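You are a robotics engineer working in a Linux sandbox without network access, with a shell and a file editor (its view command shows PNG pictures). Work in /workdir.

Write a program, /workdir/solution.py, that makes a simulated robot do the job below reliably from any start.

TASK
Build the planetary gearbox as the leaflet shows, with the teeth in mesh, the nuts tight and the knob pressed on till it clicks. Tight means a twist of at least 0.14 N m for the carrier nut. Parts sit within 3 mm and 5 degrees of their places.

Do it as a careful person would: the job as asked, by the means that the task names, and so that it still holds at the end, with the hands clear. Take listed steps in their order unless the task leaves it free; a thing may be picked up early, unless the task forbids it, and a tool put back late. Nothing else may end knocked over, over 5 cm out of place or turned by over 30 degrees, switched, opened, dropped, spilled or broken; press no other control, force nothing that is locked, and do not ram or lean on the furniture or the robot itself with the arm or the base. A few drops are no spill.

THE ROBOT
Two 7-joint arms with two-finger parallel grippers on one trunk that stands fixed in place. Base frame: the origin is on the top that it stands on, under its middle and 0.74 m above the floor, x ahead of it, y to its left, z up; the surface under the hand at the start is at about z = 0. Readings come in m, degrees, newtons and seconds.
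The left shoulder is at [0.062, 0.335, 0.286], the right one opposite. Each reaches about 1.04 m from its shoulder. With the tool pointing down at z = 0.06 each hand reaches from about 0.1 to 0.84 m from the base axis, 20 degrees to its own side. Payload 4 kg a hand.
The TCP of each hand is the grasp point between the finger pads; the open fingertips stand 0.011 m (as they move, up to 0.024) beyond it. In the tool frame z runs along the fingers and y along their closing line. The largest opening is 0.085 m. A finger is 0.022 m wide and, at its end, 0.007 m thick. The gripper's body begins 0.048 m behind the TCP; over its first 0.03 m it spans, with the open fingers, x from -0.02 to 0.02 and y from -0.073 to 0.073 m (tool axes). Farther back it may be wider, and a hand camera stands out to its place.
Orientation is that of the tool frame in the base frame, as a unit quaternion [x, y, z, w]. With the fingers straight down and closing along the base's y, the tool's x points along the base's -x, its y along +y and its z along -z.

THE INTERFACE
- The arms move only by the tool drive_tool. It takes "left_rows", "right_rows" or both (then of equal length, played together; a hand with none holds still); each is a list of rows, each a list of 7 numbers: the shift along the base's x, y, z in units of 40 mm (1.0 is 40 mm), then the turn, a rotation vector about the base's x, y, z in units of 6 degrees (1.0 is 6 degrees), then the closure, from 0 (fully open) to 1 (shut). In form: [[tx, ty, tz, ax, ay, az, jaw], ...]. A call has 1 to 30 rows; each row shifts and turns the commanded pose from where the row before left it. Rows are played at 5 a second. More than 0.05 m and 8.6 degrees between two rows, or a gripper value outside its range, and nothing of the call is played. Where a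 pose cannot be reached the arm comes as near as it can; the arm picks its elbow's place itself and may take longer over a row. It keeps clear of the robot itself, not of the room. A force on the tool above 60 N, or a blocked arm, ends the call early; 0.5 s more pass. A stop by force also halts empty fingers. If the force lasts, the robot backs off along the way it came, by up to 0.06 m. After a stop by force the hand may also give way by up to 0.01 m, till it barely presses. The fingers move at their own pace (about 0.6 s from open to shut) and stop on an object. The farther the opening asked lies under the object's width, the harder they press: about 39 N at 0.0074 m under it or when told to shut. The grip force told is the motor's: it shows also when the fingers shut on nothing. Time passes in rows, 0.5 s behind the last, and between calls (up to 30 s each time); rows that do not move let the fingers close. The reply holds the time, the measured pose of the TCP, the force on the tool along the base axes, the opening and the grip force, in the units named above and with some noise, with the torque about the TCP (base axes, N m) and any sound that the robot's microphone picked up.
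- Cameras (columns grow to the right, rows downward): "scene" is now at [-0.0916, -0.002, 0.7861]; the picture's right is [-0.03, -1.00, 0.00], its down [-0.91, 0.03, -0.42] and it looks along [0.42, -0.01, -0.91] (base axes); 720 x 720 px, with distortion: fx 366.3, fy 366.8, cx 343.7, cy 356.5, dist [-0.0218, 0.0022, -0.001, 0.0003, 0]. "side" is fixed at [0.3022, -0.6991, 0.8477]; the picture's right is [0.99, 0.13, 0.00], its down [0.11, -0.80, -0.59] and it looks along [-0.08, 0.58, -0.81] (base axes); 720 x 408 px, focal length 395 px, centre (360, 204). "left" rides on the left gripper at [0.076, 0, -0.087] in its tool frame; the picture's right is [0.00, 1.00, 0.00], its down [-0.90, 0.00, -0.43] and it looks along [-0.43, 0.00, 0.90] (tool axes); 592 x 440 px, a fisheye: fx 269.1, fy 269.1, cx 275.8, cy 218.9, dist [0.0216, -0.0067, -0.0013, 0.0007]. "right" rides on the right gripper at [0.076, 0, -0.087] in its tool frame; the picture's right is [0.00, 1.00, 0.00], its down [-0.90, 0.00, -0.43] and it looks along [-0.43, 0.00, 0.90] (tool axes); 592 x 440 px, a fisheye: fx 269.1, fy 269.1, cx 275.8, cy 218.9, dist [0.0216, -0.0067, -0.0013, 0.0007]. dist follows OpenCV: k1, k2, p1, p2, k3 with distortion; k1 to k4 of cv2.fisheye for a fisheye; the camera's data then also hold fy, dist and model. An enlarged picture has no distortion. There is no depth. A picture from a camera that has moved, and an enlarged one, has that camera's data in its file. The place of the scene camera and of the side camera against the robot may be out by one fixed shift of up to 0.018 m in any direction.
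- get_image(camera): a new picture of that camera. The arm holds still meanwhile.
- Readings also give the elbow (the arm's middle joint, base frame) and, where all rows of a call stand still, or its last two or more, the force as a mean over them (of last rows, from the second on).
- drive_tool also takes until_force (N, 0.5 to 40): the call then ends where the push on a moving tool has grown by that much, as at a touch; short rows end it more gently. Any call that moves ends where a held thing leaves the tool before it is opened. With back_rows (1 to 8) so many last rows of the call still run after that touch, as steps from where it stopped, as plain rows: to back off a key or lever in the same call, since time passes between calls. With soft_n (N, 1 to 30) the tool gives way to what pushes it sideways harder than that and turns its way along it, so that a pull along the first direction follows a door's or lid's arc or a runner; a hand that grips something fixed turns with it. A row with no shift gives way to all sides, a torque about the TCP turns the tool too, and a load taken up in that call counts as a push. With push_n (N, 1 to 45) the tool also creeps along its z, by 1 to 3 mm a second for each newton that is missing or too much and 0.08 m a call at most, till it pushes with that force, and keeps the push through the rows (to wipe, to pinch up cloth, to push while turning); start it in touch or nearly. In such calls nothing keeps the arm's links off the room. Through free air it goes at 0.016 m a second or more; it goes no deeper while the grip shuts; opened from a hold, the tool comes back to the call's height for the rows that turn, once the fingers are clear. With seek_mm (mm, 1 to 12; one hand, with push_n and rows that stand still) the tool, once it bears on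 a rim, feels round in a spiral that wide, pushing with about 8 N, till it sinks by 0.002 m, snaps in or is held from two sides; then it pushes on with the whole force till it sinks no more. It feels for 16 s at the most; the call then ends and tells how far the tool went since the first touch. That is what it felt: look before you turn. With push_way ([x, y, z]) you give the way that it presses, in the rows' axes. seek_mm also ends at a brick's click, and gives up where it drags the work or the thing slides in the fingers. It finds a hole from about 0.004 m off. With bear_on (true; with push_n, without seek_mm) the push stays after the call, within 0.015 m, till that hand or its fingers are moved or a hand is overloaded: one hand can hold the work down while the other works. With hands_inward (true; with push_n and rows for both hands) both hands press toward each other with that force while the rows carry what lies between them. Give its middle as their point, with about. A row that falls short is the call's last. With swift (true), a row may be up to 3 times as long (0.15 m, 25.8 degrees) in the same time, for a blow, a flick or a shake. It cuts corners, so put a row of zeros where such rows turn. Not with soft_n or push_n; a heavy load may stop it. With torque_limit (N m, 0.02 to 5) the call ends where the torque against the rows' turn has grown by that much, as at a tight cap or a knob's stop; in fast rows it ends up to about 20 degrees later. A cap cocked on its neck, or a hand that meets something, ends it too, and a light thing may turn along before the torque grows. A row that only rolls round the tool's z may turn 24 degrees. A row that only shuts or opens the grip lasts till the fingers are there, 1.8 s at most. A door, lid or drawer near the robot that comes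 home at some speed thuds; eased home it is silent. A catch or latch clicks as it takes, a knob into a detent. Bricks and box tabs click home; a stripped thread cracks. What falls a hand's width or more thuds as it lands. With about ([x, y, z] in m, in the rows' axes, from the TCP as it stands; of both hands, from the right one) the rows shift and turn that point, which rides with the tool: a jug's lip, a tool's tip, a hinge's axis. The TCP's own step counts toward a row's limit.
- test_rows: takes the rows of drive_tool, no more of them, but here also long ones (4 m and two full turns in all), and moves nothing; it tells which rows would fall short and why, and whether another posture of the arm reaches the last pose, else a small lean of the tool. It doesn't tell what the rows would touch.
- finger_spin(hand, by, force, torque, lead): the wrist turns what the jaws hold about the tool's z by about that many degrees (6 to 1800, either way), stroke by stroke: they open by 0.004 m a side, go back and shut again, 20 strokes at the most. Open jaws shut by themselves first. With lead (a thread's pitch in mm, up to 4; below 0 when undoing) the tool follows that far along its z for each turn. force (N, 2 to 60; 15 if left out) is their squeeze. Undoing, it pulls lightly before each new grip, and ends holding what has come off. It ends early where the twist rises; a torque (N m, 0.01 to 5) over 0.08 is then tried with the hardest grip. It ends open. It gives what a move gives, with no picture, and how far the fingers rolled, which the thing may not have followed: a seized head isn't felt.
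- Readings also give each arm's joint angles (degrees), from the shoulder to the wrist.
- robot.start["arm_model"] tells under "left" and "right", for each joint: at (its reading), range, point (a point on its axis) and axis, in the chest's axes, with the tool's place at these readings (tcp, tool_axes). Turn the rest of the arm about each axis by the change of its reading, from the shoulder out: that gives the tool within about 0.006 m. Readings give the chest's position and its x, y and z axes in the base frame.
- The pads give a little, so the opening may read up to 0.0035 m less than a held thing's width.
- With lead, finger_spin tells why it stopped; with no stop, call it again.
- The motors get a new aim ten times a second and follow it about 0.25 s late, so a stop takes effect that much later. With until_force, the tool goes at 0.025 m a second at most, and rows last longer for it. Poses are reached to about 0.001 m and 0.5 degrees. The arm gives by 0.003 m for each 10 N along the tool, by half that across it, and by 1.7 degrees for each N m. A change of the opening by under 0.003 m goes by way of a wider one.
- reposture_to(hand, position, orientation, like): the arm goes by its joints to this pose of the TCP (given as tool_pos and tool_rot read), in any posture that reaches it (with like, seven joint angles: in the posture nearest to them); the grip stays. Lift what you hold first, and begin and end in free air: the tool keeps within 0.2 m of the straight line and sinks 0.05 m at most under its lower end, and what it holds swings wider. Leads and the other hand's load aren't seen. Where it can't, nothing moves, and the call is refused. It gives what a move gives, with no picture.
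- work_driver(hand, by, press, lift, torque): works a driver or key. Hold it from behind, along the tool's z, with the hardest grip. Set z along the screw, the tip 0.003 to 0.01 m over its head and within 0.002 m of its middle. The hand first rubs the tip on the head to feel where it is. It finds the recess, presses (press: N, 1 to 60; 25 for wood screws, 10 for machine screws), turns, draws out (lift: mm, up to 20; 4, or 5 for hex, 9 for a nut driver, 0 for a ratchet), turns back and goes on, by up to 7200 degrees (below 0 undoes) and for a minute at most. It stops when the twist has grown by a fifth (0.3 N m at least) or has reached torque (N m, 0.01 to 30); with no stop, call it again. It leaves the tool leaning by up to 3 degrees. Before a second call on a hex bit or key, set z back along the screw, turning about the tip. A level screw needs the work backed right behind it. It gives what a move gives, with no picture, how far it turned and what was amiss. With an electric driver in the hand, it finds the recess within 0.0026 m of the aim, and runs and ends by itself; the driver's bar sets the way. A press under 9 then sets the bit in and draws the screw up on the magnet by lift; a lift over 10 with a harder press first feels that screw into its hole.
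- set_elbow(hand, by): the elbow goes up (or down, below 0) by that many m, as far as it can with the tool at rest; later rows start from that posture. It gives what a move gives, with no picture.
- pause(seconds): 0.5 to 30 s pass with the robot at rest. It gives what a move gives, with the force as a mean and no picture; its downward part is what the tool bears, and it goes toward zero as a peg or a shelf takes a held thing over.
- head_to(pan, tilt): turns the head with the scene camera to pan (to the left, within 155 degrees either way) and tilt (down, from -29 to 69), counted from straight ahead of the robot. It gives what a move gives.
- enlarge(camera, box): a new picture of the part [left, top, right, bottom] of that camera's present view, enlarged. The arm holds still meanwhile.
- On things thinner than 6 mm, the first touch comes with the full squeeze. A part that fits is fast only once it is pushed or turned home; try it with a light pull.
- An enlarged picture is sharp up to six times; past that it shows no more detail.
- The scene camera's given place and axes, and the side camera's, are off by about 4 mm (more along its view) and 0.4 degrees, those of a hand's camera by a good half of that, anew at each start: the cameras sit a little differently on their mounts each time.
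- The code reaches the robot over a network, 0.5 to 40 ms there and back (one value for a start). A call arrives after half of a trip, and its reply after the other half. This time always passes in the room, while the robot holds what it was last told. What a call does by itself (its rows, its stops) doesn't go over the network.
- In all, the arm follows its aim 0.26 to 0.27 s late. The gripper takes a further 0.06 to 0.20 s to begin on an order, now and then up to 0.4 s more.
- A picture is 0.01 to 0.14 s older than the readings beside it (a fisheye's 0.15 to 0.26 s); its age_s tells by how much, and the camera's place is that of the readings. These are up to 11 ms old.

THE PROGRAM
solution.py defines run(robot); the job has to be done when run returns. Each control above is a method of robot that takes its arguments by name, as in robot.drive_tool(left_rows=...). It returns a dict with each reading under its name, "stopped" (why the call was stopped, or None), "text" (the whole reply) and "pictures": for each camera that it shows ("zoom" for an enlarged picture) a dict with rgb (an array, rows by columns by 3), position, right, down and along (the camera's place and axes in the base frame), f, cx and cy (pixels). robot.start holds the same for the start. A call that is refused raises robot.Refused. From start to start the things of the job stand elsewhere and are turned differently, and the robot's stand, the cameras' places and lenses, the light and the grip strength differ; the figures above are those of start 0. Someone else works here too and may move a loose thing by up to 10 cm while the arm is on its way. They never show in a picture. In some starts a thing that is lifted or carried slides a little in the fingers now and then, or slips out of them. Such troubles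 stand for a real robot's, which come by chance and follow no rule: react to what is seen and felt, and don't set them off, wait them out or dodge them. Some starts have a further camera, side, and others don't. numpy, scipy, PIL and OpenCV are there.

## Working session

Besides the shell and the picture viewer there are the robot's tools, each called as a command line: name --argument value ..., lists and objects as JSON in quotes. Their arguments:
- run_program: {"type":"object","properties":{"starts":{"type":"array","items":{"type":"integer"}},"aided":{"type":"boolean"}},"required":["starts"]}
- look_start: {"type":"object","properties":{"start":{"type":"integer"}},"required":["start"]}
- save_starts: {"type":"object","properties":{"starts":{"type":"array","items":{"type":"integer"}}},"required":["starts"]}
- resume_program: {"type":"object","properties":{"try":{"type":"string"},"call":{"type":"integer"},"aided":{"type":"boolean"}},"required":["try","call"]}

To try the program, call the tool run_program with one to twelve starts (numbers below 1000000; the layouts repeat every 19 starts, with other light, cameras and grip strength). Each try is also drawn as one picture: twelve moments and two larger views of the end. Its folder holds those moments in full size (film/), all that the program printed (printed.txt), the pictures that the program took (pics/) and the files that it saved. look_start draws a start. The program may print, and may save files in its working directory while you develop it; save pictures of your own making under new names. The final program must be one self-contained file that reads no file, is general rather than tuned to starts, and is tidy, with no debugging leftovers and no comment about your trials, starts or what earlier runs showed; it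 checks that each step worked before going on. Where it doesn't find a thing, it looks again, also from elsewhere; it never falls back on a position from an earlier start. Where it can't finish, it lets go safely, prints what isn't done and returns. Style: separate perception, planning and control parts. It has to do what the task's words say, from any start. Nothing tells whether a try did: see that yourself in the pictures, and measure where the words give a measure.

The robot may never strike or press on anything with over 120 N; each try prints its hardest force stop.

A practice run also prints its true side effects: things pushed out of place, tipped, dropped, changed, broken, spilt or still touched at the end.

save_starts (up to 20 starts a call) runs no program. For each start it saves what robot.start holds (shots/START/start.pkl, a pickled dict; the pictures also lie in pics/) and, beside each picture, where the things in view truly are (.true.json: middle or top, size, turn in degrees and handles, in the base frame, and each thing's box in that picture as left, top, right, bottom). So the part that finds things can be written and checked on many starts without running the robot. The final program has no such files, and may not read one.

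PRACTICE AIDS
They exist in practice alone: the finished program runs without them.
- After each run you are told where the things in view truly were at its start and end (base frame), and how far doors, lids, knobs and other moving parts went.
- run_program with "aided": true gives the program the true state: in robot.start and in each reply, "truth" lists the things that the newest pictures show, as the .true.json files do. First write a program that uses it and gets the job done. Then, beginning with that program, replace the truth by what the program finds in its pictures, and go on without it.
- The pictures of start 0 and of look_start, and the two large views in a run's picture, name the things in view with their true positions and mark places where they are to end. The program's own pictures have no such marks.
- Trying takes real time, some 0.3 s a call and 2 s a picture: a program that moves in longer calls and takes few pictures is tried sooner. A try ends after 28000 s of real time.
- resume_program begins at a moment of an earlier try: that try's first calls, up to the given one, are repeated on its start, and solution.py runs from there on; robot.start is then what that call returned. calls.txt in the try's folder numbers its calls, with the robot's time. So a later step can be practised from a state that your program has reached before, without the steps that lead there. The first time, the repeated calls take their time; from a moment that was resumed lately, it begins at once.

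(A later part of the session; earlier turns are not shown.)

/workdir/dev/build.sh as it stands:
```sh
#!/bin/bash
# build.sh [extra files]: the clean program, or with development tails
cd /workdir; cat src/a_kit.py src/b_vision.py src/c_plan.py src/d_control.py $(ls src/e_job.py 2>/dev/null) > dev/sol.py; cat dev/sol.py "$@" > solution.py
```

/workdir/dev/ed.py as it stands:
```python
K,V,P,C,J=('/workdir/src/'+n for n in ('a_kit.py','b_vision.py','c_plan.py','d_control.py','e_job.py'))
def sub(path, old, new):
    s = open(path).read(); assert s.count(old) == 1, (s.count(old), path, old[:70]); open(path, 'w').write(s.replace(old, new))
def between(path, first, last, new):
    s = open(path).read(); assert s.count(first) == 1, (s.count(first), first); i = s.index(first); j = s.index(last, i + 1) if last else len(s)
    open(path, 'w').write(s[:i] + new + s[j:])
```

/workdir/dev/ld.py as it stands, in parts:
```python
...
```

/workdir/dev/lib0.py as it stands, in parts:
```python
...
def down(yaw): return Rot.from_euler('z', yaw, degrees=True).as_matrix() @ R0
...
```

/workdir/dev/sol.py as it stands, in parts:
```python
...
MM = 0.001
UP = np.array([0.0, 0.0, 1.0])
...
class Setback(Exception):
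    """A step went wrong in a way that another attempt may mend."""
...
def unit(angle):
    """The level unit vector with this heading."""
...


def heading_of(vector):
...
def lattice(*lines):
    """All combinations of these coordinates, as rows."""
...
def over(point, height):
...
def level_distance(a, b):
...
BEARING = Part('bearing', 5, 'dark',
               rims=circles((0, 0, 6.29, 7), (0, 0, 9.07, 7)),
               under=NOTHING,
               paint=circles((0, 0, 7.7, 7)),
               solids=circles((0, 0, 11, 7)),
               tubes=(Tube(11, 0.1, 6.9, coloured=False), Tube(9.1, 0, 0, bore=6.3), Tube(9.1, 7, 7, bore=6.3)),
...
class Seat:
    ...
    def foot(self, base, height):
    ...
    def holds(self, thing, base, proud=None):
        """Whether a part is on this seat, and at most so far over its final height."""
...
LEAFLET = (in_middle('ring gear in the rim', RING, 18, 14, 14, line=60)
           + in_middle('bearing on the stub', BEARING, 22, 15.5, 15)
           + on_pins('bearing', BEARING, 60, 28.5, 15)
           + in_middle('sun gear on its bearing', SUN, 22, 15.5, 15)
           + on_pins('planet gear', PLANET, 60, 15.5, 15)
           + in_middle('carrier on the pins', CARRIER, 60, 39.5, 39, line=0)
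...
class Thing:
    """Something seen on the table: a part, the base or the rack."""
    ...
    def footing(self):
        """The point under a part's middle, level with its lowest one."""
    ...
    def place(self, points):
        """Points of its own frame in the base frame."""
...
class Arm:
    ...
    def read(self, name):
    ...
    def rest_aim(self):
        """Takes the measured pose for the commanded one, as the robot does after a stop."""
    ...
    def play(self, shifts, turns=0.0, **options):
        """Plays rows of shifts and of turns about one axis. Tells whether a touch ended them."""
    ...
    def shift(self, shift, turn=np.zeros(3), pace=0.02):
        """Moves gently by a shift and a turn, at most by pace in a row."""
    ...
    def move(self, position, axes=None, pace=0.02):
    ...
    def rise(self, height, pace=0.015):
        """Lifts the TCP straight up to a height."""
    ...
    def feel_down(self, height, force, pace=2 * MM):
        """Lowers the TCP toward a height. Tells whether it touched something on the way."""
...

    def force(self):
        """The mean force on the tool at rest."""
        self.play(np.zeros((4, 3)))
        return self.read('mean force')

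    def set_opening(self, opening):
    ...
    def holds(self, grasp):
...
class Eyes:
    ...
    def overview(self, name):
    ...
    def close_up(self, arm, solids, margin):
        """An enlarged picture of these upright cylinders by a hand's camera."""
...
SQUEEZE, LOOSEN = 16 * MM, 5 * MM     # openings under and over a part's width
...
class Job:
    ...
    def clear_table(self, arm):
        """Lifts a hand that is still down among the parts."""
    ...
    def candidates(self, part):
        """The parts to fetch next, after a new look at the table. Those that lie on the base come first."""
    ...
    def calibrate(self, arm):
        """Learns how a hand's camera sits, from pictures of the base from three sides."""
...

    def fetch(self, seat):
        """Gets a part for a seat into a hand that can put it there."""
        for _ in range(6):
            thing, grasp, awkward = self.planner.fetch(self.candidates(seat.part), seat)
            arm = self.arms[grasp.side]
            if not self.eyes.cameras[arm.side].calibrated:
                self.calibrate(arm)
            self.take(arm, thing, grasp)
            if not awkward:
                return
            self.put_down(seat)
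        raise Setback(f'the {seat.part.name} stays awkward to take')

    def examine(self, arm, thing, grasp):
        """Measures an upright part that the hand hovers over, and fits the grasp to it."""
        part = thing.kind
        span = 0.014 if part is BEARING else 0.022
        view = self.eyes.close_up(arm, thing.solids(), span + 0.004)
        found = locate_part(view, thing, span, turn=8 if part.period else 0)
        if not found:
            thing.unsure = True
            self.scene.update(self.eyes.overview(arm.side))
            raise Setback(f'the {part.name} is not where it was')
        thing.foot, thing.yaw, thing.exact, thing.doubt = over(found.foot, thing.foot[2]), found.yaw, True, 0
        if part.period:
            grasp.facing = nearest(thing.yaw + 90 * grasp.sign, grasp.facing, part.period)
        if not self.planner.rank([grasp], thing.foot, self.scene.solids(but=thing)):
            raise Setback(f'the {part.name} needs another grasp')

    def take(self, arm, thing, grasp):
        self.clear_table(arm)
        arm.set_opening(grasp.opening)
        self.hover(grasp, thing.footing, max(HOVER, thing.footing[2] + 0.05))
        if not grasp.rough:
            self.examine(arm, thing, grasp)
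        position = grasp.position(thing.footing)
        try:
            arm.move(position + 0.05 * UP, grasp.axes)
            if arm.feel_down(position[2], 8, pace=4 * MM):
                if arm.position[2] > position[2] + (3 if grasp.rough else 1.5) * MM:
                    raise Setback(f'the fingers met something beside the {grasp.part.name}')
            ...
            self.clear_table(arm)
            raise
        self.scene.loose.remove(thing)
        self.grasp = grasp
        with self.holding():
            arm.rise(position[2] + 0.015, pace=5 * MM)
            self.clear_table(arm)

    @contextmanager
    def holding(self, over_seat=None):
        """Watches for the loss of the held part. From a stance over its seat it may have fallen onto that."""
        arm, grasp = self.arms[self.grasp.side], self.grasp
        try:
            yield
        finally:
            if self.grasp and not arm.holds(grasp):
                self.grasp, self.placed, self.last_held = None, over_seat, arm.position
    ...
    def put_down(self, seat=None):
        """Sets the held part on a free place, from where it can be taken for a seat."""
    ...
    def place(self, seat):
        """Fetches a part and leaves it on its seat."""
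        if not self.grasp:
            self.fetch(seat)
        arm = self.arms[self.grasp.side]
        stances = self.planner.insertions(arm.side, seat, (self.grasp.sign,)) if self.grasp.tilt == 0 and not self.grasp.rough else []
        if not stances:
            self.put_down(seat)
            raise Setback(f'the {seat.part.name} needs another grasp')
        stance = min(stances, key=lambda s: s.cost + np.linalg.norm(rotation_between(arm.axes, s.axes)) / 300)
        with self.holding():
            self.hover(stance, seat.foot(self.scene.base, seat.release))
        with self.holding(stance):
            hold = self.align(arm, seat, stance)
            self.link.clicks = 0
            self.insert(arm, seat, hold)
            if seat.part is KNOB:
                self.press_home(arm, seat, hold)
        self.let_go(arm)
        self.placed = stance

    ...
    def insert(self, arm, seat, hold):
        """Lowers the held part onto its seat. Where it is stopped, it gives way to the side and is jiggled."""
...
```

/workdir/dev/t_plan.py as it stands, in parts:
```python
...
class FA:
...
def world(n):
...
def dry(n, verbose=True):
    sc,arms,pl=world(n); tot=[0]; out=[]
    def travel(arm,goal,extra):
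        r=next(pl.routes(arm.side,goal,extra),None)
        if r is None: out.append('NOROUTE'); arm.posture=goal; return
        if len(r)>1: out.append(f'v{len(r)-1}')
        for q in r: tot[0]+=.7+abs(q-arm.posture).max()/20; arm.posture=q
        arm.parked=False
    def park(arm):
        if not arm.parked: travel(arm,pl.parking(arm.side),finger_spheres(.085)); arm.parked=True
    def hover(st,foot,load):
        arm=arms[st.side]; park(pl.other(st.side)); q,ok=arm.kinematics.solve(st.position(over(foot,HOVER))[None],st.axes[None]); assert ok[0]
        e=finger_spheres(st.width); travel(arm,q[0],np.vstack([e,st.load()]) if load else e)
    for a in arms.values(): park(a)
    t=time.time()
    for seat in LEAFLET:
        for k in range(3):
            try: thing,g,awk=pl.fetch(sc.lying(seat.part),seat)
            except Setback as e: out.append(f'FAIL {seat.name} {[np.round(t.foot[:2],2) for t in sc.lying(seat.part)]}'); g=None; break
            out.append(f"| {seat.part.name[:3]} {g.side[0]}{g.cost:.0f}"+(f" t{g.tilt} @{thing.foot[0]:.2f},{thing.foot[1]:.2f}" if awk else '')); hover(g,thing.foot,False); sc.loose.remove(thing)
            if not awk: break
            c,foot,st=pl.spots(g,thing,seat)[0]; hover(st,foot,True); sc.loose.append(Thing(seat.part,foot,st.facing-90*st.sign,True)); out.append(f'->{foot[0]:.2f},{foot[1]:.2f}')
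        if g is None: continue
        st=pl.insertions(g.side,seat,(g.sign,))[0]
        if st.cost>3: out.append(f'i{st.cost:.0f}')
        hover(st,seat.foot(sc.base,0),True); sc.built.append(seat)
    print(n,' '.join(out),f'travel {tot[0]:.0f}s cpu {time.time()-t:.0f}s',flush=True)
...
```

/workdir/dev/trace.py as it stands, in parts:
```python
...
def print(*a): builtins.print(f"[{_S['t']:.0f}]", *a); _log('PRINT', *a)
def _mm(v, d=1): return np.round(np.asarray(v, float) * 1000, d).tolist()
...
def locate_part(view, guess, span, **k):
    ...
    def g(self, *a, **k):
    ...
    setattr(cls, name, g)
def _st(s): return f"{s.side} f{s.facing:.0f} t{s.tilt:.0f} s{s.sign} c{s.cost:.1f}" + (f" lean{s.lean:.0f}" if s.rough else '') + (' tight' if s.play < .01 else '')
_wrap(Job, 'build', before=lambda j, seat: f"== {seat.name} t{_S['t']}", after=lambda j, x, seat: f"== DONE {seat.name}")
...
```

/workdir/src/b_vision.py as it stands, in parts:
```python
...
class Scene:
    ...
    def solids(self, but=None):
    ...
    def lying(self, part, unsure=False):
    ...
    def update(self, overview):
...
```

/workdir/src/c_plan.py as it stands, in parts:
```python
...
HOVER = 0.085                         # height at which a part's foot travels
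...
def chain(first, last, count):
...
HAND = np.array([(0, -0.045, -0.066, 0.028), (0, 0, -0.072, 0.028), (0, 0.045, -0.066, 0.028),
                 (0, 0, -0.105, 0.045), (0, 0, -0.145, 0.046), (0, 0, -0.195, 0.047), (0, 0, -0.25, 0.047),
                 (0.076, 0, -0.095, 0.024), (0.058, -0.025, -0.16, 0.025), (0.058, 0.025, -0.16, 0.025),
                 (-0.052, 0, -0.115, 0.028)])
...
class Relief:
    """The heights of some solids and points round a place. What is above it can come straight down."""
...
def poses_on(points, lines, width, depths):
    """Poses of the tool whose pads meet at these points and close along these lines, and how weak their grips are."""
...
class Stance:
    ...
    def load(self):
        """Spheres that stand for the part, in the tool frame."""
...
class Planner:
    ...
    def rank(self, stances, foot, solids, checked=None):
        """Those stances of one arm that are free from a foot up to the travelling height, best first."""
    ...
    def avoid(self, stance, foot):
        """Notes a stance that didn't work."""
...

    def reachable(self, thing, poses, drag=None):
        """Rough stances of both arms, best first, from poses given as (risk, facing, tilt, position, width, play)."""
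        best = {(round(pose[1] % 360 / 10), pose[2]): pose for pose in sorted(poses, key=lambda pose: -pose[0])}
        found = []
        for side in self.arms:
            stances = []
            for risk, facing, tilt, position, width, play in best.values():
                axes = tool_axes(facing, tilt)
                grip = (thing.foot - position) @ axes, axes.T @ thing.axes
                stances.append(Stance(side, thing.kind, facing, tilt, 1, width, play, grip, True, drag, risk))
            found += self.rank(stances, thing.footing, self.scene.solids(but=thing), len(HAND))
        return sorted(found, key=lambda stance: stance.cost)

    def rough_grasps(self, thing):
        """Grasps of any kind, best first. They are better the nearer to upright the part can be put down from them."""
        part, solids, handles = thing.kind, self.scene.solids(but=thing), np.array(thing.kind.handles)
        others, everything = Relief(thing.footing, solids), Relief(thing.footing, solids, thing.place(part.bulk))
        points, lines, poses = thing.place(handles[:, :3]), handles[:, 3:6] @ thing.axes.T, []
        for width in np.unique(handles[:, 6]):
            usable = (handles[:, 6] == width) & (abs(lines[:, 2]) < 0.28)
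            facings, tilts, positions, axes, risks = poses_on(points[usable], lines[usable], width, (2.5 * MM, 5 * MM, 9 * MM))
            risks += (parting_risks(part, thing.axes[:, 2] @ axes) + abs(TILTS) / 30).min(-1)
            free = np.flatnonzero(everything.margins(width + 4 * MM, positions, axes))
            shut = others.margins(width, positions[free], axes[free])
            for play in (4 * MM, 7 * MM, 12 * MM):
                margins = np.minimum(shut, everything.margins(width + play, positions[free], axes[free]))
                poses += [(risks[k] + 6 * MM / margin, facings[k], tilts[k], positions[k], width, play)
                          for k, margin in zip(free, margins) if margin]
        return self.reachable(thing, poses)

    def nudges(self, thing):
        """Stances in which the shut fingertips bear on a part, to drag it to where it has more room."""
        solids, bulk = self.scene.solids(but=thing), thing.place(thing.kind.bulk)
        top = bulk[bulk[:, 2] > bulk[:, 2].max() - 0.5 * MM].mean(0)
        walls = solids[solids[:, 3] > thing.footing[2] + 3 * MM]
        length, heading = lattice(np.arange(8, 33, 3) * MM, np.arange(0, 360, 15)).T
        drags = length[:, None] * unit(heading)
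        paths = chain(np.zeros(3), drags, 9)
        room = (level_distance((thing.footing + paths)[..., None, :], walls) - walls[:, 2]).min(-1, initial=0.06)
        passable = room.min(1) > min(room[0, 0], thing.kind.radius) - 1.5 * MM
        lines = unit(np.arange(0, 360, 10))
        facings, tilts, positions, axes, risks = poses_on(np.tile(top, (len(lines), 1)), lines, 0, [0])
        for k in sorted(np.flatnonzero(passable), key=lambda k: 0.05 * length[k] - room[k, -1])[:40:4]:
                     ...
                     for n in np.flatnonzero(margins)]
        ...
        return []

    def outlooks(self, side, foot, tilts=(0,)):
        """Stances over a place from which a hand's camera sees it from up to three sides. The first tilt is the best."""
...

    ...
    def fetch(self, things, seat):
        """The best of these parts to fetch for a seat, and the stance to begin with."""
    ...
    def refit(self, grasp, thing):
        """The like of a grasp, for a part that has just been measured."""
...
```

```bash
cd /workdir; cat > /tmp/e5.py <<'E'
exec(open('/workdir/dev/ed.py').read())
between(J, "    def fetch(self, seat):", "    @contextmanager", '''    def fetch(self, seat):
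        """Gets a part for a seat into a hand that can put it there."""
        for _ in range(6):
            thing, stance = self.planner.fetch(self.candidates(seat.part), seat)
            arm = self.arms[stance.side]
            if not self.eyes.cameras[arm.side].calibrated:
                self.calibrate(arm)
            if stance.drag is not None:
                self.nudge(arm, thing, stance)
                continue
            self.take(arm, thing, stance)
            if not stance.rough:
                return
            self.put_down(seat)
        raise Setback(f'the {seat.part.name} stays awkward to take')

    def approach(self, arm, thing, stance):
        self.clear_table(arm)
        arm.set_opening(stance.opening)
        self.hover(stance, thing.footing, max(HOVER, thing.footing[2] + 0.05))

    def nudge(self, arm, thing, stance):
        """Drags a part a little way with the fingertips."""
        self.approach(arm, thing, stance)
        position = stance.position(thing.footing)
        arm.move(position + 0.04 * UP, stance.axes)
        self.planner.avoid(stance, thing.footing)
        thing.unsure = True
        if arm.feel_down(position[2] - 0.008, 3):
            arm.drag(stance.drag, 3)
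            thing.foot = thing.foot + stance.drag / 2
        self.clear_table(arm)

    def examine(self, arm, thing, grasp):
        """Measures an upright part that the hand hovers over. Gives the grasp that fits it."""
        part = thing.kind
        span = 0.014 if part is BEARING else 0.022
        view = self.eyes.close_up(arm, thing.solids(), span + 0.004)
        found = locate_part(view, thing, span, turn=8 if part.period else 0)
        if not found:
            thing.unsure = True
            self.planner.avoid(grasp, thing.footing)
            self.scene.update(self.eyes.overview(arm.side))
            raise Setback(f'the {part.name} is not where it was')
        thing.foot, thing.yaw, thing.exact, thing.doubt = over(found.foot, thing.foot[2]), found.yaw, True, 0
        return self.planner.refit(grasp, thing)

    def take(self, arm, thing, grasp):
        self.approach(arm, thing, grasp)
        if not (grasp.rough and thing.exact):
            grasp = self.examine(arm, thing, grasp)
        position = grasp.position(thing.footing)
        try:
            arm.move(position + 0.05 * UP, grasp.axes)
            if arm.feel_down(position[2], 8, pace=4 * MM):
                if arm.position[2] > position[2] + (3 if grasp.rough else 1.5) * MM:
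                    raise Setback(f'the fingers met something beside the {grasp.part.name}')
                arm.shift(0.7 * MM * UP)
            arm.set_opening(grasp.width - SQUEEZE)
            if not arm.holds(grasp):
                raise Setback(f'the fingers did not close on the {grasp.part.name}')
        except Setback:
            thing.unsure = True
            self.planner.avoid(grasp, thing.footing)
            arm.set_opening(grasp.opening)
            self.clear_table(arm)
            raise
        self.scene.loose.remove(thing)
        self.grasp = grasp
        with self.holding():
            arm.rise(position[2] + 0.015, pace=5 * MM)
            self.clear_table(arm)

''')
sub(J, "(self.grasp.sign,)) if self.grasp.tilt == 0 and not self.grasp.rough else []", "(self.grasp.sign,)) if not self.grasp.rough else []")
sub(C, "    def force(self):", '''    def drag(self, shift, force):
        """Makes a level shift while it presses down."""
        count = int(np.ceil(np.linalg.norm(shift) / (1.5 * MM)))
        self.play(np.tile(shift / count, (count, 1)), push_n=force, push_way=[0, 0, -1])
        self.rest_aim()

    def force(self):''')
sub('/workdir/dev/trace.py', '''(f" lean{s.lean:.0f}" if s.rough else '') + (' tight' if s.play < .01 else '')''', '''(f" rough w{s.width * 1000:.0f}+{s.play * 1000:.0f} risk{s.risk:.1f}" if s.rough else '') + (f' drag{_mm(s.drag[:2], 0)}' if s.drag is not None else '')''')
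sub('/workdir/dev/t_plan.py', "try: thing,g,awk=pl.fetch(sc.lying(seat.part),seat)", "try: thing,g=pl.fetch(sc.lying(seat.part),seat); awk=g.rough")
sub('/workdir/dev/t_plan.py', "sc.loose.append(Thing(seat.part,foot,st.facing-90*st.sign,True))", "sc.loose.append(st.thing(foot))")
E
python /tmp/e5.py; dev/build.sh; cd dev;  python t_rough.py $(for s in 114 121 119 127 130 126; do ls ../runs/028_start$s/stray_*.pkl | tail -1; done) 2>&1 | cut -c1-300
```

```text
028_start114/stray_0412_carrier.pkl lean 29 2 ['l f78 t47 w60+4 risk7.3 c12.1', 'l f258 t-40 w60+7 risk9.8 c12.3'] 0.5s NUDGE ['l f290 t0 w0+0 risk5.5 c6.5 drag[ -3. -11.]'] 0.9s
028_start121/stray_0546_carrier.pkl lean 17 48 ['r f89 t0 w17+12 risk5.0 c6.1', 'r f89 t10 w17+7 risk5.0 c6.4'] 0.4s NUDGE ['r f90 t0 w0+0 risk6.0 c7.1 drag[ -0. -32.]'] 0.3s
028_start119/stray_0304_planet.pkl lean 51 70 ['l f39 t-40 w28+12 risk3.4 c5.9', 'l f39 t-30 w28+12 risk3.8 c5.9'] 0.7s NUDGE ['r f60 t0 w0+0 risk5.5 c6.5 drag[11.  0.]'] 1.0s
028_start127/stray_0287_bearing.pkl lean 55 0 [] 0.3s NUDGE ['r f60 t0 w0+0 risk5.5 c6.5 drag[-11.  20.]'] 0.6s
028_start130/stray_0135_bearing.pkl lean 0 0 [] 0.1s NUDGE ['l f310 t0 w0+0 risk6.2 c7.3 drag[-7.  4.]'] 0.4s
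028_start126/stray_0114_bearing.pkl lean 0 2 ['r f185 t-20 w22+4 risk7.1 c9.3', 'r f5 t20 w22+4 risk7.1 c9.4'] 0.2s NUDGE ['r f90 t0 w0+0 risk5.5 c6.6 drag[ 7. -4.]'] 0.5s
```

```bash
cd /workdir/dev; cat dsheet.py; python dsheet.py 3 3 $(for s in 127 130 126; do ls ../runs/028_start$s/stray_*.pkl | tail -1; done); python - <<'E'
import pickle,glob,numpy as np
for s in (127,130,126):
    f=sorted(glob.glob(f'/workdir/runs/028_start{s}/stray_*.pkl'))[-1]; d=pickle.load(open(f,'rb'))
    b=[k for k in d['known'] if k[0]=='base'][0]
    print(s,[k[0] for k in d['known'] if np.linalg.norm(k[1][:2]-b[1][:2])<.08], np.round((d['found'][1]-b[1])*1000,1), b[2], d['true'] and np.round((np.array(d['true']['centre'])-b[1])*1000,1), d['true']['tilt'])
E
```

```text
import sys; exec(open('/workdir/dev/ld.py').read())
sys.path.insert(0,'/workdir/dev'); from sheet import sheet
ims=[]
for f in sys.argv[3:]:
    d=load(f)
    for k,v in enumerate(d['views'][:int(sys.argv[1])]):
        i=mkview(v).picture['rgb'][...,::-1].copy(); cv2.putText(i,f"{f.split('start')[1][:3]}/{f.split('_')[-2]} {d['true'] and d['true']['tilt']}",(5,30),0,1.1,(0,255,255),2); ims.append(i)
sheet(ims,'/workdir/pics/s.png',int(sys.argv[2]),1400//int(sys.argv[2]))
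127 ['base', 'ring gear', 'bearing', 'bearing', 'bearing'] [ 44.  -17.1  22.7] 190.85336648829485 [ 41.7 -15.7  25. ] 55
130 ['base', 'ring gear', 'bearing'] [27.4 18.9 14. ] 4.100409464742698 [27.5 19.1 18. ] 180
126 ['base', 'ring gear'] [-33.8   3.3  14. ] 2.1905174323823107 [-33.7   4.1  18. ] 180
```

View /workdir/pics/s.png

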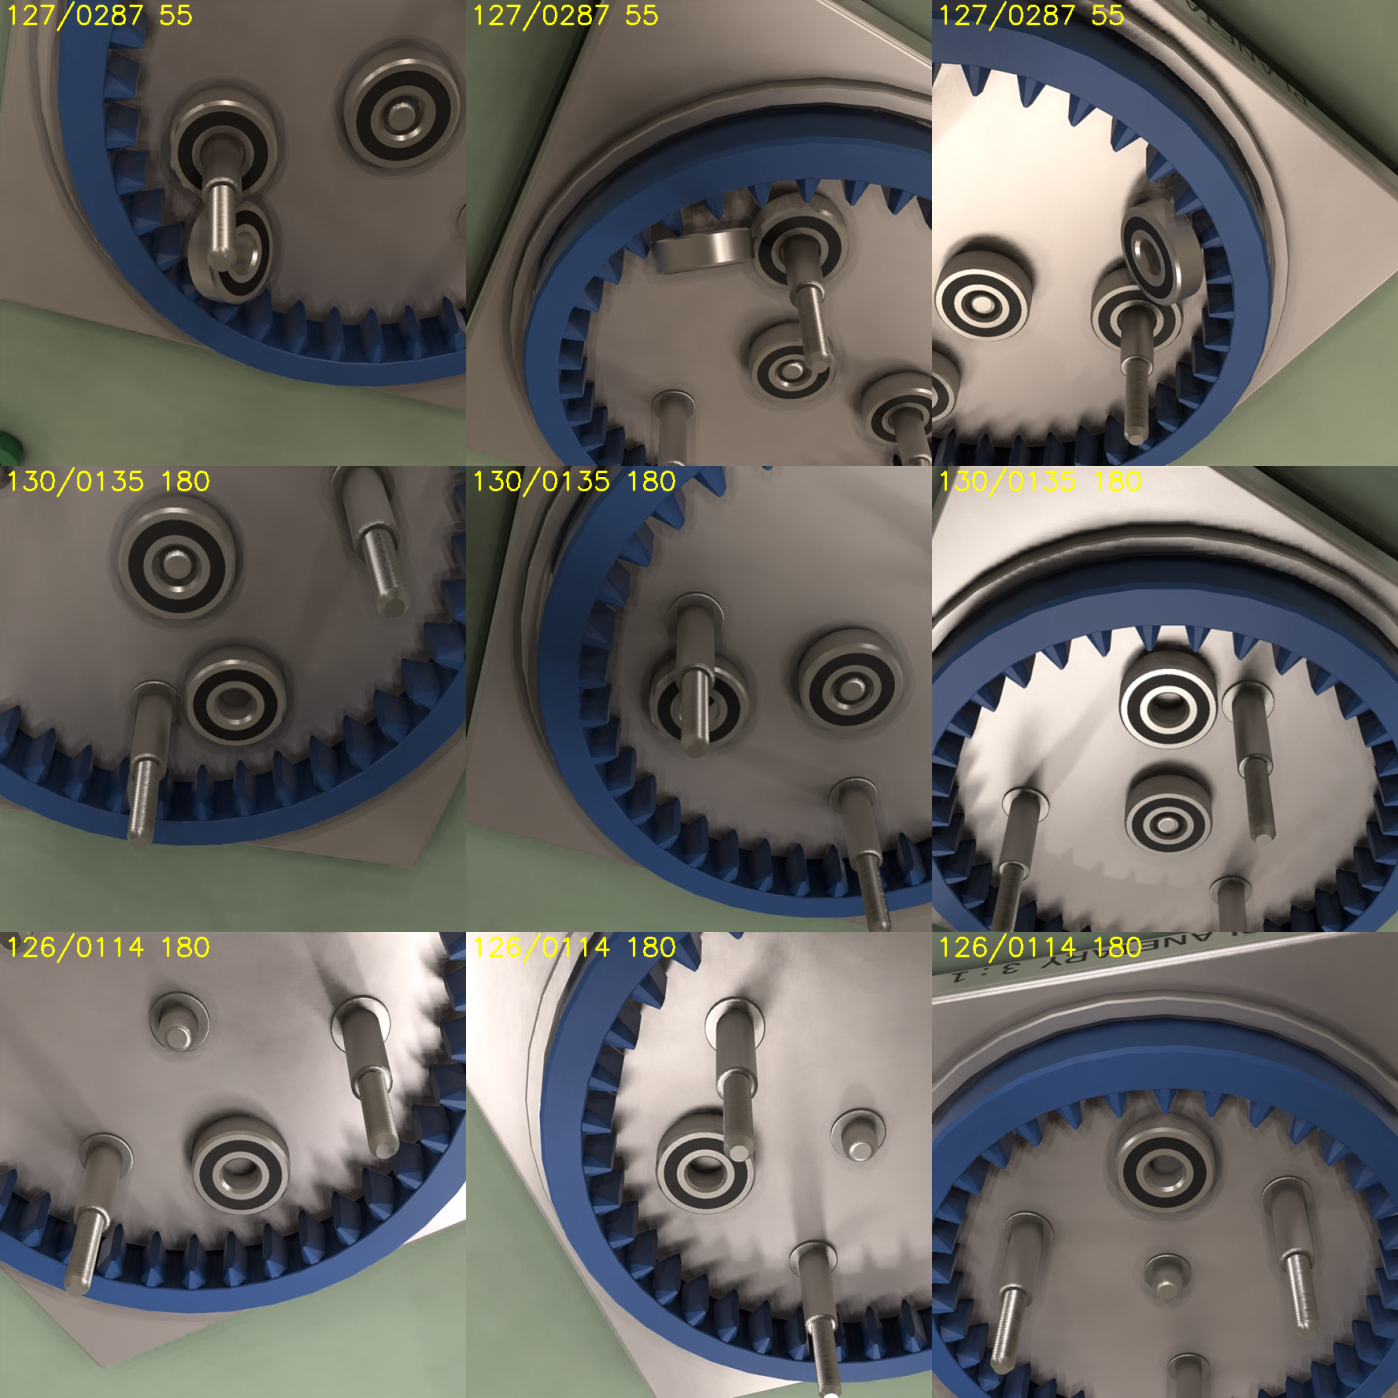

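```bash
cd /workdir/dev; cat > t_cover.py <<'E'
import sys, time; sys.path.insert(0, '/workdir/dev')
from t_rough import *
n, k = int(sys.argv[1]), int(sys.argv[2]); rng = np.random.default_rng(1); out = []
for i in range(int(sys.argv[3])):
    sc, arms, pl = world(n) if i == 0 else (sc, arms, pl)
    sc.built = LEAFLET[:k]; sc.loose = [t for t in sc.loose if level_distance(t.foot, sc.base.foot) > .1]; pl.failures = []
    while True:
        p = sc.base.foot + np.append(rng.uniform(-.042, .042, 2), .014); s = sc.solids(); s = s[s[:, 3] > .0145]
        if level_distance(p, sc.base.foot) < .041 and (level_distance(s, p) - s[:, 2]).min() > .0105: break
    thing = Thing(BEARING, p, 0, True); sc.loose.append(thing); txt = f"({level_distance(p, sc.base.foot) * 1000:.0f},{(heading_of(p - sc.base.foot) - sc.base.yaw) % 360:.0f})"
    for a in range(3):
        try: th, st = pl.fetch([thing], LEAFLET[k])
        except Setback: txt += 'NONE'; break
        if st.drag is None: txt += ('R' if st.rough else 'D') + f'{st.cost:.0f}'; break
        txt += 'n'; thing.foot = thing.foot + st.drag * .9
    out.append(txt)
print(n, k, ' '.join(out), flush=True)
E
(for a in "0 1" "0 3" "5 2" "6 4"; do python t_cover.py $a 14; done) 2>&1 | cut -c1-400 & (for a in "4 2" "9 4" "1 2" "2 4"; do python t_cover.py $a 14; done) 2>&1 | cut -c1-400; wait
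```

```text
0 1 (38,89)nR7 (17,203)D4 (40,277)nR7 (22,10)D4 (17,194)D4 (32,196)nnR10 (28,320)R8 (40,93)nR7 (19,281)D4 (32,273)nR7 (25,67)R7 (36,76)nR10 (39,177)R9 (37,266)nnR10
0 3 (38,89)nnR7 (40,277)nnR9 (32,196)nR6 (28,320)nnn (40,93)nnR7 (32,273)nnR10 (25,67)nR13 (36,76)nR10 (39,177)R9 (37,266)nnR7 (32,69)nR10 (22,292)nnn (29,58)R13 (22,57)R11
5 2 (38,89)nnR7 (40,277)nR10 (22,10)D4 (32,196)nR6 (28,320)nR8 (40,93)nnR7 (32,273)nnR10 (25,67)nR6 (36,76)nR10 (39,177)R9 (37,266)nnn (32,69)nR7 (22,292)nR8 (29,58)R7
6 4 (40,321)nnR10 (22,54)nnn (28,166)nnn (32,264)nR8 (32,317)nnR12 (37,310)nR7 (29,47)nR10 (40,183)nnR11 (36,181)R9 (32,41)nnn (27,199)nnn (35,206)nR8 (33,65)R15 (26,323)nR8
4 2 (38,90)nnR7 (40,278)nnR6 (22,11)D4 (32,197)nR6 (28,321)nR7 (40,94)nnR7 (32,274)nnn (25,68)nR7 (36,77)nR10 (39,178)R9 (37,267)nnn (32,70)nR9 (22,293)nR7 (29,59)R7
9 4 (40,282)nR9 (32,201)nnn (32,278)nR10 (25,72)nR10 (36,81)nR7 (39,182)nnn (37,271)nnR10 (32,74)nR10 (22,297)nnR7 (29,63)nnn (22,62)nR13 (27,160)nnn (29,189)nnn (38,74)nnn
1 2 (38,89)nnR7 (40,277)nR10 (22,10)D4 (32,196)nR6 (28,320)nR7 (40,93)nnR7 (32,273)nnR10 (25,67)nR6 (36,76)nR10 (39,177)R9 (37,266)nnn (32,69)nR7 (22,292)nR7 (29,58)R7
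2 4 (40,277)nnR9 (32,196)nR8 (28,320)nnn (32,273)nnR10 (25,67)nR13 (36,76)nnn (39,177)nR11 (37,266)nnR7 (32,69)nR10 (22,292)nnn (29,58)R13 (22,57)nR10 (29,184)R8 (38,69)nR13
```

```bash
cd /workdir/dev; (python t_plan.py 0 4 5 6 2>&1 | cut -c1-700) & python t_plan.py 9 7 10 13 2>&1 | cut -c1-700; wait
```

```text
0 | rin r1 v1 | bea l1 v1 | bea l1 | bea l1 | bea l1 | sun l1 | pla r1 v1 | pla r1 | pla r6 t-20.0 @0.10,0.02 ->0.34,0.17 | pla r1 | car r1 v1 | nut r1 | nut r1 | nut r1 | bea l1 v1 | kno r2 travel 158s cpu 16s
4 | rin r1 | bea l1 v1 | bea l1 | bea l1 | bea l4 t10.0 @0.28,-0.36 ->0.43,-0.13 | bea l1 | sun l1 | pla l1 | pla l1 | pla r5 t-10.0 @0.18,0.31 v1 ->0.31,0.11 | pla r1 | car r1 | nut r2 | nut r4 t-10.0 @0.27,-0.48 ->0.31,0.08 | nut r1 | nut l9 t-30.0 @0.13,-0.32 v1 ->0.40,0.05 | nut l1 | bea l4 t10.0 @0.28,-0.40 ->0.40,0.05 | bea l1 | kno r1 v1 travel 171s cpu 69s
5 | rin r1 v1 | bea r1 | bea r1 | bea r1 | bea r1 | sun r1 | pla l1 v1 | pla l1 | pla l6 t-30.0 @0.08,0.44 v1 ->0.37,-0.19 | pla l1 | car l1 | nut l1 | nut l1 | nut l1 | bea l1 | kno l1 travel 132s cpu 15s
6 | rin r1 v1 | bea r1 | bea r2 | bea r3 | bea l3 | sun l1 | pla l1 | pla l1 | pla l1 | car l1 | nut l2 | nut r1 v1 | nut l7 t-20.0 @-0.10,0.07 v2 v2 ->0.25,-0.04 | nut l1 | bea l6 | kno l1 v1 v1 travel 161s cpu 19s
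9 | rin r1 v1 | bea l1 v1 | bea l1 | bea l1 | bea l2 | sun l1 | pla l2 | pla r6 v1 | pla l6 t-30.0 @0.16,0.37 v1 v1 ->0.31,-0.10 | pla l1 | car r2 v1 | nut r1 | nut l1 v1 | nut l1 | bea l3 | kno l1 travel 174s cpu 30s
7 | rin r4 t10.0 @0.23,0.43 v1 ->0.40,-0.22 | rin r1 | bea r1 | bea r1 | bea r1 | bea r1 | sun l2 v1 | pla l1 | pla l4 t0.0 @0.46,0.40 v1 ->0.40,-0.22 | pla r1 v1 | pla l4 t-10.0 @0.12,0.56 v1 v1 v1 ->0.37,-0.22 | pla l1 | car l1 | nut l1 | nut r1 | nut r1 | bea r2 | kno r1 travel 166s cpu 42s
10 | rin l4 t-10.0 @0.26,0.43 v1 ->0.37,-0.25 | rin l1 | bea l1 | bea l1 | bea l1 | bea l1 | sun l1 | pla l1 | pla l1 | pla r1 v1 | car r1 | nut r1 | nut r1 | nut r2 | bea l1 v1 v1 | kno l2 travel 135s cpu 13s
13 | rin r1 v1 | bea r1 | bea r2 | bea l1 v1 v1 | bea l1 | sun l4 t-10.0 @0.28,0.43 v1 ->0.37,-0.22 | sun l1 | pla l1 | pla r6 t-20.0 @0.17,0.38 v1 ->0.37,0.14 | pla r1 | pla r6 t-30.0 @0.12,0.25 ->0.37,0.14 | pla r1 | car r2 | nut r1 | nut r1 | nut l3 v1 | bea l1 | kno l1 travel 183s cpu 44s
```

```bash
cd /workdir/dev; cat > t_map.py <<'E'
import sys, time; sys.path.insert(0, '/workdir/dev')
from t_rough import *
n, k = int(sys.argv[1]), int(sys.argv[2]); sc, arms, pl = world(n)
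sc.built = LEAFLET[:k]; sc.loose = []
for r in range(22, 42, 2):
    row = []
    for a in range(20, 101, 5):
        p = sc.base.foot + r * MM * unit(sc.base.yaw + a) + .014 * UP; s = sc.solids(); s = s[s[:, 3] > .0145]
        if (level_distance(s, p) - s[:, 2]).min() < .0105: row.append('   .   '); continue
        g = pl.rough_grasps(Thing(BEARING, p, 0, True)); row.append(f'{g[0].risk:3.0f}/{g[0].tilt:3.0f}' if g else '   -   ')
    print(r, ' '.join(row))
E
python t_map.py 1 2 & python t_map.py 1 4 > /tmp/o2; wait; cat /tmp/o2
```

```text
22   5/ 10    -       -       -       -       -       -       -       -       -       -       -       -       -       -     10/-20   5/-10
24   7/-30  10/-30    -       -       -       -       -       -       -       -       -       -       -       -       -     10/-20  10/-20
26    -       -       -       -       -       -       -     11/-40  11/-40    -       -       -       -       -       -       -      8/ 47
28    .       -       -       -       -       -       -      9/-10   6/-10   8/-40    -       -       -       -       -       -       .   
30    .       -       -       -       -       -      9/-10   6/-10   4/-10   6/-10    -       -       -       -       -       -       .   
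32    .       -       -       -       -       -       -      7/-30   6/-10   6/-10    -       -       -       -       -       -       .   
34    .       -       -       -       -       -       -      7/-20   6/-30   7/-20  10/-30    -       -       -       -       -       .   
36    .       -       -       -       -       -       -      7/-10   6/-20   7/-20  10/-20    -       -       -       -       -       .   
38    .       -       -       -       -       -       -      7/-10   7/-10   7/-10    -       -       -       -       -       -       .   
40    .       -       -       -       -       -       -       -       -       -       -       -       -       -       -       -       .   
22    .       .       .       -       -       -       -       -       -       -       -       -       -       -       .       .       .   
24    .       .       .       .       -       -       -       -       -       -       -       -       -       .       .       .       .   
26    .       .       .       .       -       -       -       -       -       -       -       -       -       .       .       .       .   
28    .       .       .       .       -       -       -       -      8/-40    -       -       -       -       .       .       .       .   
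30    .       .       .       .       -       -       -       -      8/-40    -       -       -       -       .       .       .       .   
32    .       .       .       .       -       -       -       -      7/-30    -       -       -       -       .       .       .       .   
34    .       .       .       .       -       -       -       -      7/-30    -       -       -       -       .       .       .       .   
36    .       .       .       -       -       -       -     10/-30   7/-20    -       -       -       -       -       .       .       .   
38    .       .       .       -       -       -       -       -     10/-20    -       -       -       -       -       .       .       .   
40    .       .       .       -       -       -       -       -       -       -       -       -       -       -       .       .       .   
```

```bash
cd /workdir; cat > /tmp/e6.py <<'E'
exec(open('/workdir/dev/ed.py').read())
sub(P, "def reachable(self, thing, poses, drag=None):", "def reachable(self, thing, solids, poses, drag=None):")
sub(P, "self.rank(stances, thing.footing, self.scene.solids(but=thing), len(HAND))", "self.rank(stances, thing.footing, solids, len(HAND))")
sub(P, '''    def rough_grasps(self, thing):
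        """Grasps of any kind, best first. They are better the nearer to upright the part can be put down from them."""
        part, solids, handles = thing.kind, self.scene.solids(but=thing), np.array(thing.kind.handles)
''', '''    def rough_grasps(self, thing, shift=0.0):
        """Grasps of any kind, of a part shifted so far, best first. The best let it be put down upright."""
        part, solids, handles = thing.kind, self.scene.solids(but=thing), np.array(thing.kind.handles)
        thing = replace(thing, foot=thing.foot + shift)
''')
sub(P, "return self.reachable(thing, poses)", "return self.reachable(thing, solids, poses)")
between(P, "    def nudges(self, thing):", "    def outlooks(", '''    def drags(self, thing):
        """Shifts that take a part to where it has more room, best first. The best end where it can be grasped."""
        walls = self.scene.solids(but=thing)
        walls = walls[walls[:, 3] > thing.footing[2] + 3 * MM]
        shifts = lattice(np.arange(-15, 16), np.arange(-15, 16), [0]) * 2 * MM
        lengths = np.linalg.norm(shifts, axis=1)
        room = (level_distance((thing.footing + chain(0 * shifts, shifts, 7))[..., None, :], walls) - walls[:, 2]).min(-1, initial=0.06)
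        passable = (room.min(1) > min(room[0, 0], thing.kind.radius) - 1.5 * MM) & (lengths > (8 * MM if thing.tipped else 0))
        order = sorted(np.flatnonzero(passable), key=lambda k: 0.03 * lengths[k] - room[k, -1])
        return sorted(shifts[order[:20] + order[20:200:12]],
                      key=lambda shift: min([grasp.cost for grasp in self.rough_grasps(thing, shift)], default=99))

    def nudges(self, thing):
        """Stances in which the shut fingertips bear on a part, to drag it to a better place."""
        solids, bulk = self.scene.solids(but=thing), thing.place(thing.kind.bulk)
        top = bulk[bulk[:, 2] > bulk[:, 2].max() - 0.5 * MM].mean(0)
        lines = unit(np.arange(0, 360, 10))
        facings, tilts, positions, axes, risks = poses_on(np.tile(top, (len(lines), 1)), lines, 0, [0])
        for drag in self.drags(thing):
            swept = np.vstack([solids - [*shift[:2], 0, 0] for shift in chain(0 * drag, drag, 12)])
            margins = Relief(top, swept).margins(0, positions, axes) * (abs(tilts) <= 20)
            poses = [(risks[k] + abs(tilts[k]) / 10 + 6 * MM / margins[k], facings[k], tilts[k], positions[k], 0, 0)
                     for k in np.flatnonzero(margins)]
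            if stances := self.reachable(thing, solids, poses, drag):
                return stances
        return []

''')
E
python /tmp/e6.py; dev/build.sh; cd dev; time ( (for a in "0 3" "6 4"; do python t_cover.py $a 14; done) 2>&1 | cut -c1-400 & (for a in "4 2" "9 4"; do python t_cover.py $a 14; done) 2>&1 | cut -c1-400; wait )
```

```text
4 2 (38,90)nR7 (40,278)nR8 (22,11)D4 (32,197)nD4 (28,321)nR7 (40,94)nR8 (32,274)nR6 (25,68)nR7 (36,77)nR7 (39,178)R9 (37,267)nR7 (32,70)nR6 (22,293)nD4 (29,59)R7
9 4 (40,282)nR7 (32,201)nD4 (32,278)nR7 (25,72)nR9 (36,81)nR9 (39,182)nnR19 (37,271)nR12 (32,74)nR9 (22,297)nR7 (29,63)nR9 (22,62)nR9 (27,160)nnR24 (29,189)nR21 (38,74)nR8
0 3 (38,89)nR10 (40,277)nR7 (32,196)nR6 (28,320)nD4 (40,93)nnR7 (32,273)nR7 (25,67)nR12 (36,76)nR7 (39,177)R9 (37,266)nnR7 (32,69)nR7 (22,292)nD4 (29,58)R13 (22,57)R11
6 4 (40,321)nR10 (22,54)nR12 (28,166)nnR11 (32,264)nR10 (32,317)nR7 (37,310)nR8 (29,47)nR10 (40,183)nnR11 (36,181)R9 (32,41)nR8 (27,199)nD4 (35,206)nD4 (33,65)R15 (26,323)nR8
real	3m34.783s
user	6m29.054s
sys	0m21.293s
```

```bash
cd /workdir; grep -E "STRAY|PRINT" runs/028_start120/log.txt | cut -c1-190 | head -24; ls runs/028_start120/stray* | head -24 | xargs -n1 basename | tr '\n' ' '
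```

```text
PRINT INJECT late bearing base [-48.0, -18.0] now ([-42.0, -16.0, 25.0], 90)
PRINT Trying again: the bearing slipped out of the fingers
  STRAY bearing span 0.025 at [240.0, -58.0] score 0.35 ([223.0, -65.0, 78.0], 'tilt', 55, 'footz', 67.5) TRUE ([95.0, -71.0, 16.0], 0, 12.0) cpu 11
  STRAY bearing span 0.025 at [275.0, -13.0] score 0.42 ([260.0, -15.0, 73.0], 'tilt', 59, 'footz', 62.1) TRUE ([306.0, 123.0, 19.0], 0, 15.0) cpu 10
  STRAY bearing span 0.025 at [295.0, -65.0] score 0.33 ([294.0, -39.0, 78.0], 'tilt', 55, 'footz', 67.0) TRUE ([306.0, 123.0, 19.0], 0, 15.0) cpu 13
  STRAY bearing span 0.09 at [233.0, 130.0] score 0.41 ([232.0, 134.0, 25.0], 'tilt', 64, 'footz', 14.1) TRUE ([239.0, 132.0, 25.0], 90, 13.0) cpu 11
  STRAY bearing span 0.09 at [281.0, 148.0] score 0.50 ([239.0, 132.0, 25.0], 'tilt', 89, 'footz', 14.4) TRUE ([239.0, 132.0, 25.0], 90, 13.0) cpu 9
  STRAY bearing span 0.025 at [239.0, 132.0] score 0.41 ([239.0, 127.0, 16.0], 'tilt', 54, 'footz', 5.4) TRUE ([239.0, 132.0, 25.0], 90, 13.0) cpu 10
  STRAY bearing span 0.09 at [168.0, 2.0] score 0.41 ([130.0, -35.0, 8.0], 'tilt', 35, 'footz', -0.9) TRUE ([95.0, -71.0, 16.0], 0, 12.0) cpu 11
  STRAY bearing span 0.09 at [84.0, -82.0] score 0.40 ([158.0, -15.0, 10.0], 'tilt', 43, 'footz', 0.1) TRUE ([95.0, -71.0, 16.0], 0, 12.0) cpu 12
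  STRAY bearing span 0.09 at [366.0, 149.0] score 0.39 ([302.0, 205.0, 11.0], 'tilt', 67, 'footz', -0.6) TRUE ([280.0, 148.0, 19.0], 0, 15.0) cpu 13
  STRAY bearing span 0.09 at [280.0, 233.0] score 0.49 ([240.0, 132.0, 26.0], 'tilt', 89, 'footz', 14.7) TRUE ([239.0, 132.0, 25.0], 90, 13.0) cpu 13
  STRAY bearing span 0.025 at [240.0, 132.0] score 0.40 ([239.0, 127.0, 17.0], 'tilt', 55, 'footz', 5.6) TRUE ([239.0, 132.0, 25.0], 90, 13.0) cpu 12
  STRAY bearing span 0.09 at [196.0, 147.0] score 0.35 ([219.0, 48.0, 40.0], 'tilt', 41, 'footz', 29.7) TRUE ([239.0, 132.0, 25.0], 90, 13.0) cpu 13
  STRAY bearing span 0.09 at [281.0, 63.0] score 0.56 ([238.0, 131.0, 25.0], 'tilt', 90, 'footz', 14.3) TRUE ([239.0, 132.0, 25.0], 90, 13.0) cpu 12
  STRAY bearing span 0.025 at [238.0, 131.0] score 0.41 ([239.0, 127.0, 16.0], 'tilt', 54, 'footz', 5.4) TRUE ([239.0, 132.0, 25.0], 90, 13.0) cpu 10
  STRAY bearing span 0.025 at [-102.0, 72.0] score 0.63 ([-101.0, 94.0, 46.0], 'tilt', 75, 'footz', 34.5) TRUE ([64.0, -102.0, 16.0], 0, 12.0) cpu 9
  STRAY bearing span 0.025 at [375.0, 355.0] score 0.10 ([347.0, 335.0, 17.0], 'tilt', 80, 'footz', 5.5) TRUE ([280.0, 148.0, 19.0], 0, 15.0) cpu 12
  STRAY bearing span 0.09 at [289.0, 183.0] score 0.63 ([239.0, 132.0, 25.0], 'tilt', 89, 'footz', 14.0) TRUE ([239.0, 132.0, 25.0], 90, 13.0) cpu 12
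  STRAY bearing span 0.025 at [239.0, 132.0] score 0.41 ([239.0, 127.0, 17.0], 'tilt', 52, 'footz', 5.8) TRUE ([239.0, 132.0, 25.0], 90, 13.0) cpu 9
  STRAY bearing span 0.09 at [280.0, 149.0] score 0.50 ([239.0, 132.0, 25.0], 'tilt', 88, 'footz', 14.1) TRUE ([239.0, 132.0, 25.0], 90, 13.0) cpu 9
  STRAY bearing span 0.025 at [239.0, 132.0] score 0.39 ([233.0, 136.0, 24.0], 'tilt', 10, 'footz', 19.1) TRUE ([239.0, 132.0, 25.0], 90, 13.0) cpu 7
  STRAY bearing span 0.09 at [168.0, 2.0] score 0.42 ([158.0, -8.0, 12.0], 'tilt', 74, 'footz', 0.2) TRUE ([95.0, -70.0, 16.0], 0, 12.0) cpu 12
  STRAY bearing span 0.09 at [84.0, -82.0] score 0.39 ([63.0, -101.0, 11.0], 'tilt', 80, 'footz', -0.9) TRUE ([95.0, -70.0, 16.0], 0, 12.0) cpu 11
stray_0142_bearing.pkl stray_0152_bearing.pkl stray_0172_bearing.pkl stray_0183_bearing.pkl stray_0195_bearing.pkl stray_0206_bearing.pkl stray_0216_bearing.pkl stray_0228_bearing.pkl stray_0238_bearing.pkl stray_0248_bearing.pkl stray_0259_bearing.pkl stray_0269_bearing.pkl stray_0281_bearing.pkl stray_0292_bearing.pkl stray_0321_bearing.pkl stray_0333_bearing.pkl stray_0404_bearing.pkl stray_0414_bearing.pkl stray_0426_bearing.pkl stray_0437_bearing.pkl stray_0447_bearing.pkl stray_0459_bearing.pkl stray_0469_bearing.pkl stray_0479_bearing.pkl 
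```

```bash
cd /workdir/dev; R=../runs/028_start120; python dsheet.py 3 3 $R/stray_0206_bearing.pkl $R/stray_0195_bearing.pkl $R/stray_0321_bearing.pkl; python - <<'E'
exec(open('/workdir/dev/ld.py').read())
import glob
for f in sorted(glob.glob('/workdir/runs/02[678]_*/*_bearing.pkl')):
    if 'arg_' in f: continue
    d=load(f); t=d['true']
    if t and 'start120' not in f and np.linalg.norm(np.array(t['centre'][:2])-d['place'][:2])<.03: print(f[14:], d['span'], round(t['tilt']), round(t['foot_top_z'][0],3), round(d.get('score',0),2), len(d['views']))
E
```

```text
028_start114/stray_0097_bearing.pkl 0.09 0 0.012 0.97 3
028_start114/stray_0107_bearing.pkl 0.025 0 0.012 0.9 3
028_start118/stray_0170_bearing.pkl 0.025 0 0.0 1.08 3
028_start118/stray_0216_bearing.pkl 0.025 0 0.0 1.09 3
028_start119/stray_0087_bearing.pkl 0.025 180 0.0 1.02 3
028_start121/stray_0141_bearing.pkl 0.09 0 0.012 0.95 3
028_start121/stray_0151_bearing.pkl 0.025 0 0.012 0.88 3
028_start123/stray_0145_bearing.pkl 0.025 0 0.0 1.08 3
028_start124/stray_0152_bearing.pkl 0.09 0 0.029 1.02 3
028_start124/stray_0162_bearing.pkl 0.025 0 0.029 0.95 3
028_start124/stray_0255_bearing.pkl 0.025 180 0.0 1.06 3
028_start126/stray_0114_bearing.pkl 0.025 180 0.014 0.94 3
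028_start127/stray_0098_bearing.pkl 0.09 0 0.014 0.97 3
028_start127/stray_0108_bearing.pkl 0.025 0 0.014 0.89 3
028_start127/stray_0194_bearing.pkl 0.025 0 0.0 1.05 3
028_start127/stray_0257_bearing.pkl 0.09 55 0.011 0.85 3
028_start127/stray_0267_bearing.pkl 0.025 55 0.011 0.65 3
028_start127/stray_0287_bearing.pkl 0.025 55 0.011 0.67 3
028_start128/stray_0656_bearing.pkl 0.025 0 0.0 1.08 3
028_start128/stray_0692_bearing.pkl 0.09 1 0.06 0.91 3
028_start128/stray_0702_bearing.pkl 0.025 1 0.06 0.92 3
028_start130/stray_0122_bearing.pkl 0.09 180 0.014 0.91 3
028_start130/stray_0135_bearing.pkl 0.025 180 0.014 0.89 3
028_start131/stray_0134_bearing.pkl 0.09 24 0.003 0.92 3
028_start131/stray_0144_bearing.pkl 0.025 24 0.003 0.84 3
028_start131/stray_0829_bearing.pkl 0.025 0 0.0 1.06 3
```

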